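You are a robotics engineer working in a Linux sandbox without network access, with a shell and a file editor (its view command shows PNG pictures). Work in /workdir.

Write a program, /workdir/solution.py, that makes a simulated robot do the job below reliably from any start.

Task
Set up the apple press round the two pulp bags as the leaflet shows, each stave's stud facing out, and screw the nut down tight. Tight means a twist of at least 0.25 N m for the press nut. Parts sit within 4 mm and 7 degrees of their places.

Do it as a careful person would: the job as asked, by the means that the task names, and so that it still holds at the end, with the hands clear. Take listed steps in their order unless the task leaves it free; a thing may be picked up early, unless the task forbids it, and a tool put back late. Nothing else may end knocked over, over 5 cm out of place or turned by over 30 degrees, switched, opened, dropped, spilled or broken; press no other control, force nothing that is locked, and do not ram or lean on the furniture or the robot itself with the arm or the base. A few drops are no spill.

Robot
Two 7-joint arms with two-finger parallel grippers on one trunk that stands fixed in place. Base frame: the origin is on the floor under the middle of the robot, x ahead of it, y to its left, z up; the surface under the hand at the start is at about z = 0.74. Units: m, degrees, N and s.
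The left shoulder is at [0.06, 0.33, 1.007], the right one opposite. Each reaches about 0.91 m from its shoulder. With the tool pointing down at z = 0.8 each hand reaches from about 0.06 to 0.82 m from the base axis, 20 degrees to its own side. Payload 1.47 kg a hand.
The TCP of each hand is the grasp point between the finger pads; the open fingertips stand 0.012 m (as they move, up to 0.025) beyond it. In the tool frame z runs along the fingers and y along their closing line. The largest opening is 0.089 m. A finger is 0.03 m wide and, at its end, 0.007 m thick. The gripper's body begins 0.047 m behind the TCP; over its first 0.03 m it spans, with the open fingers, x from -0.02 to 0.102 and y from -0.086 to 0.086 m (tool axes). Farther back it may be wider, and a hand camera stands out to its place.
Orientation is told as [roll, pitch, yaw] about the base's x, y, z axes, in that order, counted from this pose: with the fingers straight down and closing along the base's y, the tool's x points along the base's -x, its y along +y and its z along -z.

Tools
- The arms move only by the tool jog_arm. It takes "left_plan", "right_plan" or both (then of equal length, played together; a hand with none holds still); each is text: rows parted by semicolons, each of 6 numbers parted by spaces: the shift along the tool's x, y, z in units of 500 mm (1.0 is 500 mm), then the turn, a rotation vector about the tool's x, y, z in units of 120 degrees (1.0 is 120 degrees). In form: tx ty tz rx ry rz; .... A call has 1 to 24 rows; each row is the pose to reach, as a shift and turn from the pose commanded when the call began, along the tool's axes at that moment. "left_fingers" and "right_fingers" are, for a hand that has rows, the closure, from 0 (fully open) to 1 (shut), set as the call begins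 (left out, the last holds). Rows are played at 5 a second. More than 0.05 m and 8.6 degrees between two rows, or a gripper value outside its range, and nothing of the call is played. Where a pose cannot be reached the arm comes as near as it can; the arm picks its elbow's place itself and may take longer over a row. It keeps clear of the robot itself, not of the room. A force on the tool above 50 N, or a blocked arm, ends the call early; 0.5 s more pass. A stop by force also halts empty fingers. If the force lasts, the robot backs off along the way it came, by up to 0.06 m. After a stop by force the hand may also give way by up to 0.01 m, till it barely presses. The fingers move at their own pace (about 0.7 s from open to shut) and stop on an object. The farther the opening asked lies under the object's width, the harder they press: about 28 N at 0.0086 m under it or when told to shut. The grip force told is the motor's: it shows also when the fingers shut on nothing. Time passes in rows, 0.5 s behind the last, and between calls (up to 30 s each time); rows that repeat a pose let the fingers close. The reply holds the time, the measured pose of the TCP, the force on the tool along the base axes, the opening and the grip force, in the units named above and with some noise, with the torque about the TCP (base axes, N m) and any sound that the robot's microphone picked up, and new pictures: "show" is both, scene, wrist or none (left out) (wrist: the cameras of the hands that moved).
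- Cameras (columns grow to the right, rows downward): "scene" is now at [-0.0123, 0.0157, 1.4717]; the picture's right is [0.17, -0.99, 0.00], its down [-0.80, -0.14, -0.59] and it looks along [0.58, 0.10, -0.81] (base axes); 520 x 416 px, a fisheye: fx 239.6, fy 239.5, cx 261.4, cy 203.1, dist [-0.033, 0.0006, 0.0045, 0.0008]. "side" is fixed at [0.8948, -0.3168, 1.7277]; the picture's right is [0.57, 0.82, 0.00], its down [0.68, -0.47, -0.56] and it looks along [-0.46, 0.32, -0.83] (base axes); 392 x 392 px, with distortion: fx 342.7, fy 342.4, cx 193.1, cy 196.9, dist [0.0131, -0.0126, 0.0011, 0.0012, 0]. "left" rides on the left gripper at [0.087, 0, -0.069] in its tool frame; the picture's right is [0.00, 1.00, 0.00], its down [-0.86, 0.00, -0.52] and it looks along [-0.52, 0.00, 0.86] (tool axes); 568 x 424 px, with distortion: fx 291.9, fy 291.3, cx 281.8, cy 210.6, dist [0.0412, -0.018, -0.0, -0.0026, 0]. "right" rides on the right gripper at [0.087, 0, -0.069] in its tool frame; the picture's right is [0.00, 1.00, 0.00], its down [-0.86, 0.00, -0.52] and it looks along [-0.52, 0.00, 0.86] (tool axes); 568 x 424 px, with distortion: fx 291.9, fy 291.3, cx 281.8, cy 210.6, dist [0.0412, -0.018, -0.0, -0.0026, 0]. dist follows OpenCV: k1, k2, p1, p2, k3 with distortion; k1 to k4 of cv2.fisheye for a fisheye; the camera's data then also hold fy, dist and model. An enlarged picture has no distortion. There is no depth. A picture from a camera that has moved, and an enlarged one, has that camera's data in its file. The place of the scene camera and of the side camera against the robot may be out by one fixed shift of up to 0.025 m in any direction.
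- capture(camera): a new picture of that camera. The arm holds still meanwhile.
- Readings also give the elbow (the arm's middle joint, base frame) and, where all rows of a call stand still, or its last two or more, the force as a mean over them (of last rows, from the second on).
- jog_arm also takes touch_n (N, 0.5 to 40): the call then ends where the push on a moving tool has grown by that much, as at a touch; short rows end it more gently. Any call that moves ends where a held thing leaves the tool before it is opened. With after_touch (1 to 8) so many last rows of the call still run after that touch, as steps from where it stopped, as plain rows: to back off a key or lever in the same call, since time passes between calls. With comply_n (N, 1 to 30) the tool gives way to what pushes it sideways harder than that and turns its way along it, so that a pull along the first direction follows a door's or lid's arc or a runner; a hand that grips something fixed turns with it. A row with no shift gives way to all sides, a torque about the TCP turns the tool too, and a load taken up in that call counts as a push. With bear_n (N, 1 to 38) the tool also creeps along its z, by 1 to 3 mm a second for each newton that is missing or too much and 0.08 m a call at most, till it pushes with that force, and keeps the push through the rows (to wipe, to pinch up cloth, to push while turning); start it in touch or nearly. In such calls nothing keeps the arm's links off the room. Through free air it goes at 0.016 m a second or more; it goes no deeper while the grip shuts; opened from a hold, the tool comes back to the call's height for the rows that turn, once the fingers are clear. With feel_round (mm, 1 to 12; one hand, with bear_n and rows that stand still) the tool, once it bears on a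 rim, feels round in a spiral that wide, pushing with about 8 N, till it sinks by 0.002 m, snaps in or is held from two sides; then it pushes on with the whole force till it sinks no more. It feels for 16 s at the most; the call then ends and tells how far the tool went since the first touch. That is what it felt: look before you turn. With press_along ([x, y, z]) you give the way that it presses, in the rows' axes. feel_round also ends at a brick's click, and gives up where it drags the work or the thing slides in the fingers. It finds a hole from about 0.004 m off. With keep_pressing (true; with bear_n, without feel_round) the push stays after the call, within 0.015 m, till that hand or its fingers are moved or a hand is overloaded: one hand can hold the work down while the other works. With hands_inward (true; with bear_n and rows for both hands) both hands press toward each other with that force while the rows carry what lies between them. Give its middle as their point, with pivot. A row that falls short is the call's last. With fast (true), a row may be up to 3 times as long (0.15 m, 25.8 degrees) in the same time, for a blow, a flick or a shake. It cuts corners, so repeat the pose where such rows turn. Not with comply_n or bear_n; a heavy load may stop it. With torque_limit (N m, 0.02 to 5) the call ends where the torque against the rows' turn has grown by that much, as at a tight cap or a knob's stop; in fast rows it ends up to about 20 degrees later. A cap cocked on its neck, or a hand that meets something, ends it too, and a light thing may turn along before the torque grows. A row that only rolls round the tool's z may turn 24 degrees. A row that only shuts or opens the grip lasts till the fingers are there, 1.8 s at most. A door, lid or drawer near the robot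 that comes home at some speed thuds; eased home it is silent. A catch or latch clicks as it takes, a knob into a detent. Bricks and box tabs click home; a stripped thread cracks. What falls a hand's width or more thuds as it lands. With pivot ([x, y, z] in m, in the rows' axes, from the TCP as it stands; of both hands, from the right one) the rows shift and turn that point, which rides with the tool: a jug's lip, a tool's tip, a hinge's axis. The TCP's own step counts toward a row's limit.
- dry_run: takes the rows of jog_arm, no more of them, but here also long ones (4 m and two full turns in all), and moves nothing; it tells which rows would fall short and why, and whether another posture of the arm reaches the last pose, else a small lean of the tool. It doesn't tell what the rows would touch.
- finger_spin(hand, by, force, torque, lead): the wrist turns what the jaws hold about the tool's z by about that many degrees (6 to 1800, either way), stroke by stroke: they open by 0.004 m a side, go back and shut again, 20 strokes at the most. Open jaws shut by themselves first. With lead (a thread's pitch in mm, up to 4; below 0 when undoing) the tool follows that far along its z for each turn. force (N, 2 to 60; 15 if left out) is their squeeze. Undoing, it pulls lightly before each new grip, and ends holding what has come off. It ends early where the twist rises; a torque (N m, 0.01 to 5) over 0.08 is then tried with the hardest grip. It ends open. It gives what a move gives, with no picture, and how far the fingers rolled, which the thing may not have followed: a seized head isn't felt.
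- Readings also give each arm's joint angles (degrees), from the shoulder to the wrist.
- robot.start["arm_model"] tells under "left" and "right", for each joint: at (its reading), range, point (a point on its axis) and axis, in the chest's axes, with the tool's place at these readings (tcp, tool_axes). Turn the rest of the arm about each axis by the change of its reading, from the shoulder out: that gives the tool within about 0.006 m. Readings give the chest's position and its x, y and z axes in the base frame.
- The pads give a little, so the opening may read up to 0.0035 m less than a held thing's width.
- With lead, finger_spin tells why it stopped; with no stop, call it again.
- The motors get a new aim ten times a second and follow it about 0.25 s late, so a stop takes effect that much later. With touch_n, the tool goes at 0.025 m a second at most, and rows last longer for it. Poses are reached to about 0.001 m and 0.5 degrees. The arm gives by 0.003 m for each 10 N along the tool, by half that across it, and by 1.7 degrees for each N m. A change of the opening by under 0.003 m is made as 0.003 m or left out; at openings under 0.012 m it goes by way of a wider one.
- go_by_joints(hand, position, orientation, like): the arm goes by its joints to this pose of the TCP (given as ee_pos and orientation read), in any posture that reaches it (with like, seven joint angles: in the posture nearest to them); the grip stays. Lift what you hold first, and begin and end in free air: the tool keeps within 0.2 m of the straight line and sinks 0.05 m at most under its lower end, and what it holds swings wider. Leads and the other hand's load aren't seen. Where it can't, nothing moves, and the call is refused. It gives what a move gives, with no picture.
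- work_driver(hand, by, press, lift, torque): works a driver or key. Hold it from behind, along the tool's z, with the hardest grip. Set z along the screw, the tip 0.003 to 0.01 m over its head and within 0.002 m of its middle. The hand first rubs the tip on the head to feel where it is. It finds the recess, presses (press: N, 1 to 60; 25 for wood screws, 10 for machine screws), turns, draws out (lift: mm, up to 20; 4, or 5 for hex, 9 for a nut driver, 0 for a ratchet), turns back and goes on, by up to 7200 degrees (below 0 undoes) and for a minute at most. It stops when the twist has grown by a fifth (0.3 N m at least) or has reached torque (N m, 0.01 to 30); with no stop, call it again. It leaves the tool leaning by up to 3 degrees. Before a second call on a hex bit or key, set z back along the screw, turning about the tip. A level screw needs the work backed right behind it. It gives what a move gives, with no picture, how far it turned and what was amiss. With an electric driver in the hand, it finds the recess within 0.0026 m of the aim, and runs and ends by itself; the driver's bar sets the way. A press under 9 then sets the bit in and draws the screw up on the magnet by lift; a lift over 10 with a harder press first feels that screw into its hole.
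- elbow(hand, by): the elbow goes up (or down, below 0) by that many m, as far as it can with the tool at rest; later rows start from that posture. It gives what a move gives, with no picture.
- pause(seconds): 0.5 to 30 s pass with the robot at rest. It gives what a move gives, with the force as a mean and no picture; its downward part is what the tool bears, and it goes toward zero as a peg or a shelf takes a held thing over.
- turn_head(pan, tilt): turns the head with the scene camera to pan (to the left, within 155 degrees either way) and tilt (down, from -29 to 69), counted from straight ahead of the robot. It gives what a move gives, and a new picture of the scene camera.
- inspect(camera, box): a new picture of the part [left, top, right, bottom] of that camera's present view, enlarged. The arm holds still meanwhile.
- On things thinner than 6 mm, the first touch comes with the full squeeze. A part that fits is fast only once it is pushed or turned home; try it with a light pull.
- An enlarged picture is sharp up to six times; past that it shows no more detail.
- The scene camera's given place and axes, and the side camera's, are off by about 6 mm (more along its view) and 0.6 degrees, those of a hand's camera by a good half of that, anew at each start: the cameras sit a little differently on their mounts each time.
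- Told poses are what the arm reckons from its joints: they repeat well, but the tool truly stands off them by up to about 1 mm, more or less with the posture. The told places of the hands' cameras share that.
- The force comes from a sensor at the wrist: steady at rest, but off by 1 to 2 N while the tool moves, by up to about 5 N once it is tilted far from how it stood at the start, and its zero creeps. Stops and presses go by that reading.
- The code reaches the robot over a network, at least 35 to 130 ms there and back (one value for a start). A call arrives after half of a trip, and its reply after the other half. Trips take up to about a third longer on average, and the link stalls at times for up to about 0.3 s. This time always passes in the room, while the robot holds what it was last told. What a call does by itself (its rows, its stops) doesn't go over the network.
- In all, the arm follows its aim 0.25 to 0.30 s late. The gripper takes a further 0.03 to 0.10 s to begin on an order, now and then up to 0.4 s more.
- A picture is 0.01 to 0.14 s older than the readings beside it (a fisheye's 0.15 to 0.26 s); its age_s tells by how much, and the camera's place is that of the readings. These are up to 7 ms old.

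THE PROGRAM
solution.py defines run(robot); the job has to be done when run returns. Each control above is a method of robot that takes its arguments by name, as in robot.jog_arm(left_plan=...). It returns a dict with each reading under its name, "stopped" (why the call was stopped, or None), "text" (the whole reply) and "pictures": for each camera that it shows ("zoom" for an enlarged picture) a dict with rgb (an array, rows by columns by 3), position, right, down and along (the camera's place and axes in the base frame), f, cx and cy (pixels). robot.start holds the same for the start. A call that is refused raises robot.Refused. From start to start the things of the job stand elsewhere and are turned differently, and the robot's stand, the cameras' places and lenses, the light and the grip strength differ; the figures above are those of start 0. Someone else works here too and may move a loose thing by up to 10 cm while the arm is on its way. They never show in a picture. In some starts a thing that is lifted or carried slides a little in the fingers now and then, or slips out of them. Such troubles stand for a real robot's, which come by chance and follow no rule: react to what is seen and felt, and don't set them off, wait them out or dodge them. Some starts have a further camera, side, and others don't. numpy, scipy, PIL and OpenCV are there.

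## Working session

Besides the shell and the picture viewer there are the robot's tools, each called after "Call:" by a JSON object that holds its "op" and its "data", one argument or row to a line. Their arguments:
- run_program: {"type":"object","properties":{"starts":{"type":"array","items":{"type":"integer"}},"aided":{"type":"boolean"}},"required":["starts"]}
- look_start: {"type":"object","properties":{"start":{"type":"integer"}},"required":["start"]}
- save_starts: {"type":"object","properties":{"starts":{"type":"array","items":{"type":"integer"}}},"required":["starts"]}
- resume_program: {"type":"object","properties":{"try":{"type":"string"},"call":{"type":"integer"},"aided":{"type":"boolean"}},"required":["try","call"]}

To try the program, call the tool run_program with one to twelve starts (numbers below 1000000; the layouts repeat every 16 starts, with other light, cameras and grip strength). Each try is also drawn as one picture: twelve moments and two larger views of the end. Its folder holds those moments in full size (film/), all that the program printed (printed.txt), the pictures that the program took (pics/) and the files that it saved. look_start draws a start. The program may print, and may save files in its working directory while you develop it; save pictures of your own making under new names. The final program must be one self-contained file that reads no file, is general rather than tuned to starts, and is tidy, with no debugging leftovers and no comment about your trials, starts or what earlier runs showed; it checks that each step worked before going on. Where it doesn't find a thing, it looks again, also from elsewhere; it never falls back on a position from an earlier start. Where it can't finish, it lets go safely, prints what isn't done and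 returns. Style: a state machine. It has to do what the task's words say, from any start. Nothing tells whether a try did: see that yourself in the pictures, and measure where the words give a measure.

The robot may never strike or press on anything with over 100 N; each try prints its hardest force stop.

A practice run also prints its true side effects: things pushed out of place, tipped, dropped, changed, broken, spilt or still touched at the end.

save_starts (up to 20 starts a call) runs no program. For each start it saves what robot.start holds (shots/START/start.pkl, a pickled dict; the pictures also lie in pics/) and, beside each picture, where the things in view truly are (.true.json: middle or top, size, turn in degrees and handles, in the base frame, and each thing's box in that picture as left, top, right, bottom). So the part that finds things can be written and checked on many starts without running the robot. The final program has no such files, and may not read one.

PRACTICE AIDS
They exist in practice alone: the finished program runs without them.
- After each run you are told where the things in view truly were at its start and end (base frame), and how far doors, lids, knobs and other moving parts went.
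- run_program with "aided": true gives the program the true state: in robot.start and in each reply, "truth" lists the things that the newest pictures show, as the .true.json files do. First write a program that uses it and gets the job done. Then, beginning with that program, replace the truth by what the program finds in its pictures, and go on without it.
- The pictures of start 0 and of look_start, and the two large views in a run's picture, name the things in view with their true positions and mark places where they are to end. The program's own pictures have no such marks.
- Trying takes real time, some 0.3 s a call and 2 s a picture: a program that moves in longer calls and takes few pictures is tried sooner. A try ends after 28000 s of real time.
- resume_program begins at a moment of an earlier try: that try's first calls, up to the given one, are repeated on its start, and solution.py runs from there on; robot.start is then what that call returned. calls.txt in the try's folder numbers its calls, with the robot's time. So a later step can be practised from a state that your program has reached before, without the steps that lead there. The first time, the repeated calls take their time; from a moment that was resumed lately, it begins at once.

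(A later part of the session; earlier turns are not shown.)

```bash
cd /workdir && cat src/i_job.py src/z_run.py
```

```text
# ---------------------------------------------------------------- the job

# Where the left camera looks from and at, counted from the press, and how it is turned; the right one mirrors it.
CLOSE_STATIONS = [((-0.03, 0.10, 0.33), 180), ((0.02, 0.06, 0.36), 70), ((-0.16, -0.04, 0.31), 220)]
WIDE_STATIONS = [((-0.15, 0.12, 0.43), (-0.18, 0.12, 0)), ((-0.04, 0.30, 0.43), (-0.06, 0.30, 0)),
                 ((0.12, 0.16, 0.43), (0.05, 0.18, 0)), ((0.02, 0.24, 0.43), (0.18, 0.16, 0)),
                 ((0.10, 0.50, 0.43), (0.08, 0.42, 0)), ((-0.15, 0.50, 0.43), (-0.18, 0.43, 0))]
SETBACKS_IN_A_ROW, MOST_VISITS = 18, 10
# Things that lie this far before the press are near the bench's edge.
NEAR_EDGE = 0.16
HOOP_WEIGHT, STAVE_SPREAD = 2.6, 1.7 * MM
TRUINGS, UPRIGHT = 3, 4 * MM
TIGHT, MOST_STROKES, NUT_CLEARANCE = 0.45, 24, 72 * MM
SNUG, NUT_GRIP, NUT_DOWN = 0.25, (0, 0, 223 * MM), 196 * MM


class State(enum.Enum):
    """Each state is run by the job's method of that name, which gives the next one."""

    FIND_PRESS = enum.auto()
    CALIBRATE = enum.auto()
    SURVEY = enum.auto()
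    RELOCATE = enum.auto()
    CHOOSE = enum.auto()
    LOOK = enum.auto()
    PICK = enum.auto()
    DRAG = enum.auto()
    CARRY = enum.auto()
    INSPECT = enum.auto()
    HAND_OVER = enum.auto()
    LINE_UP = enum.auto()
    SEAT = enum.auto()
    VERIFY = enum.auto()
    SET_DOWN = enum.auto()
    TRUE_UP = enum.auto()
    SCREW = enum.auto()
    REGRIP = enum.auto()
    TIGHTEN = enum.auto()
    CHECK_NUT = enum.auto()
    RECOVER = enum.auto()
    FINISH = enum.auto()
    DONE = enum.auto()


class Job:
    """The state machine. A state that fails raises a Setback, which leads to RECOVER."""

    def __init__(self, robot):
        self.bench = Bench()
        self.arms = left, right = Arm(robot, 'left', self.bench), Arm(robot, 'right', self.bench)
        left.other, right.other = right, left
        self.planner = Planner(self.bench, self.arms)
        self.seats, self.plan, self.unsure_spot, self.doubted, self.idle = [], None, None, None, None
        self.setbacks = self.surveys = self.parts_seen = self.strokes = 0
        self.calibrated = self.relocated = self.tight = False
        self.truings = TRUINGS

    def run(self, state=State.FIND_PRESS):
        visits = collections.Counter()
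        while state is not State.DONE:
            state = state if self.setbacks <= SETBACKS_IN_A_ROW else State.FINISH
            stage = state, self.setbacks, self.strokes, sum(len(seats) for _, seats in self.open_steps())
            visits[stage] += 1
            try:
                if visits[stage] > MOST_VISITS:
                    raise Setback('this leads nowhere')
                state = getattr(self, state.name.lower())()
            except Setback as setback:
                print(f'{state.name}: {setback}')
                state, self.setbacks = State.RECOVER, self.setbacks + 1

    @property
    def holder(self):
        return next((arm for arm in self.arms if arm.held), None)

    def open_steps(self):
        """The leaflet's steps that are still to do, each with the seats that are left."""
        filled = [(part.kind, part.seat) for part in self.bench.parts]
        steps = [(kind, [seat for seat in seats if (kind, seat) not in filled]) for kind, seats in STEPS]
        return [(kind, seats) for kind, seats in steps if seats]

    def park(self):
        """Sends both arms home, beginning with one that has a way."""
        with contextlib.suppress(Setback):
            self.arms[0].go_home()
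        for arm in self.arms[::-1]:
            arm.go_home()

    def sidestep(self):
        """A shift of the cameras that differs from each look round to the next."""
        self.surveys += 1
        return turn(Z, 137 * self.surveys)[:3, :3] @ [0.06, 0, -0.03] * (self.surveys > 2)

    def press_views(self, arm, aside=0):
        middle, mirror = self.bench.press.pose[:3, 3], np.array([1, arm.sign, 1])
        arm.ready_to_look()
        return [arm.picture(middle + 0.07 * Z, 0.125) for eye, yaw in CLOSE_STATIONS
                if arm.aim(middle + mirror * np.add(eye, aside), middle + 0.07 * Z, arm.sign * yaw)]

    def wide_views(self, arm, aside):
        middle, mirror = self.bench.press.pose[:3, 3], np.array([1, arm.sign, 1])
        return [arm.picture() for eye, target in WIDE_STATIONS
                if arm.aim(middle + mirror * (eye + aside), middle + mirror * (target + aside * [1, 1, 0]), 180)]

    def near_views(self, spot, aside):
        arm = self.arms[int(spot[1] < self.bench.press.pose[1, 3])]
        arm.ready_to_look()
        spot = np.array([*spot[:2], TABLE + 0.02])
        return [arm.picture() for offset in level(circle(0.11, 3, 180), 0.36)
                if arm.aim(spot + offset * [1, arm.sign, 1] + aside, spot, 180)]

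    def closer_looks(self, arm, part):
        """Views of a part on the press: first one from where the hand is, then that with two more from aside."""
        views = [arm.picture(part.middle, part.shape.radius + 0.02)]
        yield views
        for sight in level(circle(0.35, 2, 90), 1):
            with contextlib.suppress(NoWay):
                arm.look(part.middle, [sight], 0.26)
                views.append(arm.picture(part.middle, part.shape.radius + 0.03))
        yield views

    def search(self, views, middle, reach):
        self.bench.survey(views, middle[:2] - reach, middle[:2] + reach)

    # ------------------------------------------------------------ finding things

    def find_press(self):
        self.park()
        aside, views = self.sidestep(), []
        for arm in self.arms:
            arm.ready_to_look()
            if not arm.aim(aside + [0.40, arm.sign * 0.28, 1.2], aside * [2, 3, 0] + [0.52, arm.sign * 0.03, TABLE], 180):
                raise Setback(f'the {arm.side} arm cannot look over the bench')
            views.append(arm.picture())
            arm.camera.learn_colours(views[-1:])
        self.bench.find_press(views)
        return State.CALIBRATE

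    def calibrate(self):
        """Measures the press and the cameras' mounts from many sides, and finds all the other things."""
        middle, aside, close, wide = self.bench.press.pose[:3, 3], self.sidestep(), [], []
        for arm in self.arms[::-1]:
            close += self.press_views(arm, aside * [0.5, 0.5, -0.5])
            wide += self.wide_views(arm, aside)
        self.bench.press.pose, quality = calibrate(self.bench.press.pose, close + wide)
        if quality < 0.7 - 0.04 * self.setbacks:
            raise Setback('the pictures of the press base do not agree')
        for arm in self.arms:
            arm.camera.learn_colours([view for view in wide if view.camera is arm.camera])
        self.search(wide, middle + 0.03 * X, [0.38, 0.7])
        self.calibrated, self.parts_seen = True, len(self.bench.parts)
        return State.CHOOSE

    def survey(self):
        """Looks round the spot that is in doubt; over the whole bench if there is none or that doesn't help."""
        spot, self.unsure_spot, aside = self.unsure_spot, None, self.sidestep()
        if spot is not None:
            self.search(self.near_views(spot, aside / 2), spot, 0.24)
            return State.SURVEY if len(self.bench.parts) < self.parts_seen else State.CHOOSE
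        close, wide = [], []
        for arm in self.arms:
            close += self.press_views(arm)
            wide += self.wide_views(arm, aside)
        self.bench.find_press(close)
        self.search(wide, self.bench.press.pose[:3, 3] + 0.03 * X, [0.38, 0.7])
        self.parts_seen = len(self.bench.parts)
        return State.CHOOSE

    def relocate(self):
        """Finds the press again with the free hand's camera."""
        self.plan, self.relocated = None, True
        self.bench.find_press(self.press_views(self.holder.other))
        return State.CARRY

    # ------------------------------------------------------------ taking a part

    def choose(self):
        """Plans to take a part for the next step; else to draw one clear, or to lay aside what is next to one."""
        kind, self.seats = next(iter(self.open_steps()), (NUTS, []))
        parts = self.bench.strays()[:1] or (self.bench.loose(kind) if self.seats else self.bench.of(NUTS))
        if parts and parts[0].kind is not kind:
            kind, self.seats = parts[0].kind, []
        if not parts:
            raise Setback(f'no {kind.name} is in sight')
        if self.needs_truing(kind) and not self.bench.strays():
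            return State.TRUE_UP
        self.plan = self.planner.pick(parts, self.seats)[1] or self.planner.drag(parts, self.seats)[1]
        if not self.plan:
            self.plan, self.seats = self.planner.pick(self.bench.neighbours(parts), [])[1], []
        if not self.plan:
            raise Setback(f'no {kind.name} can be reached')
        return State.LOOK

    def look(self):
        """Measures the chosen part from above it."""
        arm, part, tool, posture, way, opening = self.plan[:6]
        arm.other.go_home()
        if arm.opening > opening + 3 * MM:
            arm.fingers(opening)
        arm.travel(way[:1], postures=[posture])
        before, view = part.pose, arm.picture(part.middle, part.shape.radius + 0.035)
        if not self.bench.refit(part, [view], MARGINS[-1] if self.setbacks else 0):
            raise Setback(f'the {part.kind.name} is not where it was')
        distance, angle = apart(part.pose @ inverse(before) @ tool, tool)
        if distance > 12 * MM or angle > 12:
            return State.CHOOSE
        if isinstance(self.plan, Drag):
            return State.DRAG
        posture = arm.trace([tool], arm.joints)
        found = posture is not None and self.planner.approach(arm, part, self.plan.grasp, posture)
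        if not found:
            raise Setback(f'the {part.kind.name} has less room than it seemed')
        self.plan = found[1]
        return State.PICK

    def pick(self):
        arm, part, _, _, way, opening, grasp = self.plan
        if arm.ease_in(way, opening) > 2.5 * MM:
            raise Setback(f'the fingers met something on their way to the {part.kind.name}')
        self.bench.vacated.append(part.middle[:2])
        part.pose, self.idle = part.pose @ grasp.roll, arm.wrench
        arm.grip(part, grasp.width)
        if part.seat is not None:
            return State.SCREW
        if (outwards := self.bench.press.pose[0, 3] - part.middle[0]) > NEAR_EDGE:
            arm.lift_inwards(min(0.1, outwards - NEAR_EDGE + 0.04))
        arm.leave()
        if part.kind is HOOPS:
            arm.measure_load(arm.picture(part.middle, part.shape.radius + 0.04))
        return State.CARRY

    def drag(self):
        arm, part, tool, _, way, opening, by = self.plan
        arm.ease_in(way, opening)
        if not arm.feel(raised(tool, -0.01), 3, 2 * MM):
            raise Setback(f'the fingers found no {part.kind.name} to draw')
        arm.play([arm.tool, *line(arm.tool, shift(by) @ arm.tool, 5 * MM)], bear_n=6)
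        part.pose = shift(by) @ part.pose
        arm.leave()
        self.unsure_spot, self.setbacks = part.middle, self.setbacks + 1
        return State.SURVEY

    # ------------------------------------------------------------ bringing it to its seat

    def carry(self):
        """Decides how the part in hand gets to a seat."""
        arm, self.plan = self.holder, None
        part = arm.held
        if self.seats and not self.needs_truing(part.kind):
            self.plan = self.planner.seating(arm, part.kind, arm.hold, arm.width, self.seats, part)[1]
            if self.plan:
                return State.INSPECT if part.kind is STAVES and not part.stud_seen else State.LINE_UP
        if self.seats and part.kind is STAVES:
            self.plan = self.planner.hand_over(arm, self.seats)[1]
        return State.HAND_OVER if self.plan else State.SET_DOWN

    def check_stave(self, view):
        """Measures the stave in hand and looks for its stud; tells whether that is where it was taken to be."""
        arm = self.holder
        arm.measure_load(view)
        before = arm.held.pose
        find_stud(arm.held, [view], [arm.body], resting=False)
        arm.take(arm.held, arm.width)
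        return apart(before, arm.held.pose)[1] < 90

    def inspect(self):
        """Shows the other camera the face of the stave that is likeliest to have the stud."""
        arm, self.plan = self.holder, None
        stave, other = arm.held, arm.other
        other.go_home()
        spots = self.planner.meeting_spots(other)
        facing = [2 * (1 - unit(other.chain.points[1] + 0.3 * X - T[:3, 3]) @ T[:3, 0]) for T in spots]
        arm.travel([T @ inverse(arm.hold) for T in spots], facing + np.sin(np.arange(len(spots)) * self.setbacks))
        sights = unit([(1, y, z) for y in (0, 0.6, -0.6) for z in (0.6, 0, -0.6)]) @ stave.pose[:3, :3].T
        studs = place(inverse(arm.tool) @ stave.pose, [STUD, STUD * [1, 1, -1]])
        hidden = [arm.body[0].hides(place(inverse(arm.tool), stave.middle + 0.2 * sight), studs) @ [3, 0.5]
                  for sight in sights]
        other.look(stave.middle, sights, 0.2, np.array(hidden))
        self.check_stave(other.picture(stave.middle, 0.07))
        if not stave.stud_seen:
            raise Setback('the stud was not on the side that was looked at')
        return State.CARRY

    def hand_over(self):
        giver, stave, tool, posture, grasp, taker_posture = self.plan
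        taker, opening = giver.other, grasp.width + 2 * PASSING_SLACK
        if not giver.is_at(tool):
            taker.go_home()
            giver.travel([tool], postures=[posture])
        if abs(taker.opening - opening) > 0.03:
            taker.fingers(opening)
        stand_off = backed(stave.pose @ grasp.pose, STAND_OFF)
        taker.travel([stand_off], postures=[taker.trace([stand_off], taker_posture)])
        if not self.check_stave(taker.picture(stave.middle, 0.07)):
            return State.CARRY
        if not stave.stud_seen:
            return State.INSPECT
        tool = stave.pose @ grasp.pose
        if not can_pass(inverse(giver.hold), giver.width, grasp) or apart(backed(tool, STAND_OFF), stand_off)[0] > 0.02:
            raise Setback('the stave has slid in the fingers')
        if taker.ease_in([backed(tool, STAND_OFF / 2), tool], opening) > 2.5 * MM:
            raise Setback('the fingers met something on their way to the stave')
        taker.grip(stave, grasp.width)
        giver.fingers(giver.width + 2 * PASSING_SLACK)
        giver.move(backed(giver.tool, STAND_OFF))
        return State.CARRY

    def side_view(self, arm):
        """The other camera's view of the press and the load over it, shifted to show the press where it is."""
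        other, target = arm.other, arm.held.middle - 0.04 * Z
        sights = np.vstack([level(circle(1, 12, heading(arm.tool)), height) for height in (0.7, 1.2)])
        other.look(target, sights, 0.27, 4 * abs(sights @ arm.tool[:3, 0]) + 2 * (sights @ arm.tool[:3, 0] < -0.1))
        view = other.picture(target, 0.11)
        if (shown := self.bench.press_as_shown(view, [arm.body])) is not None:
            view.tool = self.bench.press.pose @ inverse(shown) @ view.tool
        return view

    def line_up(self):
        """Brings the part over its seat, and measures both in one picture."""
        arm, part, _, posture, _, _, T = self.plan
        kind = part.kind
        arm.other.go_home()
        for halt in kind.halts:
            over = raised(self.bench.press.pose @ T @ shift(kind.entry), halt) @ inverse(arm.hold)
            arm.travel([over], postures=[arm.trace([over], posture)])
            view = arm.picture((part.middle + place(raised(self.bench.press.pose @ T, halt), kind.shape.middle)) / 2,
                               max(kind.shape.radius + 0.04, 0.085))
            before, fit = part.pose, arm.measure_load(view)
        if kind is HOOPS and apart(before, part.pose)[1] > 5:
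            raise Setback('the hoop has turned in the fingers, and may have knocked the staves')
        if (press := self.bench.press_as_shown(view)) is not None:
            self.bench.move_press(press)
        elif not self.relocated:
            return State.RELOCATE
        if kind is HOOPS:
            arm.measure_load(view, self.side_view(arm))
        if kind is STAVES and part is not self.doubted and has_slid(before, fit, view):
            self.doubted, part.stud_seen = part, False
            return State.INSPECT
        tool = raised(self.bench.press.pose @ T @ inverse(arm.hold), kind.drop)
        if Mover(arm.width, self.bench.bodies(part)).room(tool, MM) < 0:
            raise Setback(f'the {kind.name} has slid too far in the fingers')
        return State.SEAT

    def lower(self, goal):
        """Lowers the part in hand by feel; tells whether it has come to rest."""
        arm = self.holder
        tool = goal @ inverse(arm.hold)
        if arm.held.kind is HOOPS:
            return arm.settle(goal, HOOP_WEIGHT)
        if arm.held.kind is STAVES:
            # The studs reach only just under the hoop, so each stave is stood against its socket's outer wall.
            outer = shift(STAVE_SPREAD * goal[:3, 0]) @ tool
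            return arm.feel(raised(outer, -5 * MM), 5, 4 * MM, [raised(tool, 9 * MM), raised(outer, 5 * MM)])
        return arm.feel(raised(tool, -5 * MM), 5, 4 * MM)

    def seat(self):
        """Lowers the part into its seat, feeling round for a hole where it stops short, and lets go of it."""
        arm, part, _, _, opening, seat, T = self.plan
        kind, goal = part.kind, self.bench.press.pose @ T
        arm.move(raised(goal @ inverse(arm.hold), kind.entry[2]), speed=0.08)
        self.idle, self.relocated = arm.wrench, False
        at_rest = self.lower(goal)
        if kind in (STAVES, BRIDGES, WASHERS) and (part.pose - goal)[2, 3] > kind.leeway:
            arm.play([arm.tool] * 2, bear_n=8, feel_round=3)
            if kind is STAVES and (part.pose - goal)[2, 3] < kind.leeway:
                at_rest = self.lower(part.pose)
        height = (part.pose - goal)[2, 3]
        if not at_rest or height > kind.leeway:
            arm.move(raised(arm.tool, kind.entry[2] - height), speed=0.08)
            part.stud_seen = False
            raise Setback(f'the {kind.name} stopped {height / MM:.0f} mm over its seat')
        part.seat = seat
        if kind is NUTS:
            return State.SCREW
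        arm.release(opening)
        part.pose = goal
        arm.leave()
        return State.VERIFY

    def verify(self):
        """Checks that the part has stayed in its seat."""
        arm, part = self.plan[:2]
        for views in self.closer_looks(arm, part):
            if self.bench.is_seated(part, views):
                break
        else:
            part.seat = None
            raise Setback(f'the {part.kind.name} does not sit right')
        if part.kind is STAVES and stud_mark(part.pose, views, self.bench.bodies(part)) < BRASS:
            part.seat, part.stud_seen = None, False
            find_stud(part, views, self.bench.bodies(part))
            raise Setback('the stave does not have its stud out')
        self.plan, self.setbacks, self.truings = None, 0, TRUINGS * (part.kind is not PLATES)
        return State.CHOOSE

    def set_down(self):
        """Lays the part in hand on a free spot."""
        arm = self.holder
        self.setbacks += 1
        self.plan = self.planner.clearing(arm, self.seats)[1]
        if not self.plan:
            raise Setback(f'there is no free spot for the {arm.held.kind.name}')
        _, part, tool, posture, opening = self.plan[:5]
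        arm.other.go_home()
        arm.travel([raised(tool, 0.03)], postures=[arm.trace([raised(tool, 0.03)], posture)])
        arm.feel(raised(tool, TABLE - tool[2, 3]), 5)
        arm.release(opening)
        arm.leave()
        self.plan, self.unsure_spot = None, part.middle
        return State.SURVEY

    # ------------------------------------------------------------ keeping the staves upright

    def needs_truing(self, kind):
        """Whether the staves are still to be checked; the hoop and the half plates only fit if none leans."""
        return kind in (HOOPS, PLATES) and self.seats and self.truings

    def true_up(self):
        """Looks at the staves from all round, and pushes those that lean upright."""
        arm = self.arms[self.truings % 2]
        views = self.press_views(arm, (TRUINGS - self.truings) * np.array([0.02, 0.02, 0]))
        leans = {stave: self.bench.lean(stave, views) for stave in self.bench.seated(STAVES)}
        for stave, lean in leans.items():
            if lean is None:
                stave.seat = None
                raise Setback('a stave has left its socket')
        leaning = [stave for stave, lean in leans.items() if abs(lean) > UPRIGHT]
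        self.truings = self.truings - 1 if leaning else 0
        for stave in leaning:
            with contextlib.suppress(NoWay):
                arm.push_upright(stave, np.sign(leans[stave]))
        return State.CHOOSE

    # ------------------------------------------------------------ screwing the nut down

    def screw(self):
        """Turns the nut by half a turn about the spindle; in small steps from where the twist rises."""
        arm, press, start = self.holder, self.bench.press.pose, self.holder.tool
        rows = [press @ turn(Z, -angle) @ inverse(press) @ start for angle in np.linspace(0, 180, 24)[1:]]
        if arm.play(rows, bear_n=3, torque_limit=SNUG) or (arm.wrench - self.idle)[5] > SNUG / 2:
            return State.TIGHTEN
        self.bench.move_press(shift(*(arm.tool - rows[-1])[:2, 3] / 2, 0) @ press)
        return State.REGRIP

    def tighten(self):
        """Turns the nut on in small steps, reading the twist at rest."""
        arm = self.holder
        for _ in range(12):
            twist = (arm.nudge(arm.tool @ turn(Z, 6)) - self.idle)[5]
            if twist > TIGHT:
                return State.CHECK_NUT
        return State.REGRIP

    def regrip(self):
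        """Opens the fingers clear of the nut's wings, goes back by half a turn and takes it again."""
        arm, nut = self.holder, self.holder.held
        self.strokes += 1
        if self.strokes > MOST_STROKES:
            return State.FINISH
        arm.release(NUT_CLEARANCE)
        upright = frame(place(self.bench.press.pose, NUT_GRIP), arm.tool[:3, 1], -Z)
        arm.play([arm.tool @ inverse(T) for T in STROKE[1:]])
        arm.move(upright @ inverse(STROKE[-1]))
        self.idle = arm.wrench
        arm.grip(nut, arm.width)
        return State.SCREW

    def check_nut(self):
        """Lets go of the nut, and sees whether it has come down on to the washer."""
        arm, nut = self.holder, self.holder.held
        arm.release(NUT_CLEARANCE)
        arm.leave()
        is_shown = any(self.bench.refit(nut, views, 0) for views in self.closer_looks(arm, nut))
        if is_shown and nut.pose[2, 3] > TABLE + NUT_DOWN:
            raise Setback('the nut is stiff before it is down')
        self.tight = True
        return State.FINISH

    # ------------------------------------------------------------ after a setback, and at the end

    def recover(self):
        """Gets both hands into free air, and goes on with what is held or with a fresh look."""
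        if self.plan:
            self.planner.failed.append(self.plan.tool)
            self.plan, self.unsure_spot = None, self.plan.part.middle
        self.arms[0].call('pause', seconds=0.5)
        self.truings = TRUINGS
        if self.holder and self.holder.held.seat is not None:
            self.holder.release(NUT_CLEARANCE)
        for arm in sorted(self.arms, key=lambda arm: arm.held is not None):
            arm.leave()
        if self.holder or self.setbacks % 3 == 0:
            self.unsure_spot = None
        if self.holder:
            return State.SET_DOWN if self.setbacks % 5 == 0 else State.CARRY
        return State.SURVEY if self.calibrated else State.FIND_PRESS

    def finish(self):
        """Lets go of what is held, gets the hands clear, and tells what isn't done."""
        self.seats = []
        with contextlib.suppress(Setback):
            if self.holder and self.holder.held.seat is not None:
                self.holder.release(NUT_CLEARANCE)
            if self.holder:
                self.set_down()
        with contextlib.suppress(Setback):
            if arm := self.holder:
                over = shift(*self.planner.free_spots(arm.held)[0] - arm.held.middle[:2], 0) @ arm.tool
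                arm.feel(raised(over, TABLE - over[2, 3]), 5, via=[over])
                arm.release(arm.width + 0.01)
        for step in (*(arm.leave for arm in self.arms), self.park):
            with contextlib.suppress(Setback):
                step()
        left = [f'{len(seats)} x {kind.name} not set' for kind, seats in self.open_steps()]
        left += [] if self.tight else ['nut not tight']
        print('Not done: ' + ', '.join(left) + '.' if left else 'The press is set up and the nut is tight.')
        return State.DONE


def run(robot):
    Job(robot).run()
```

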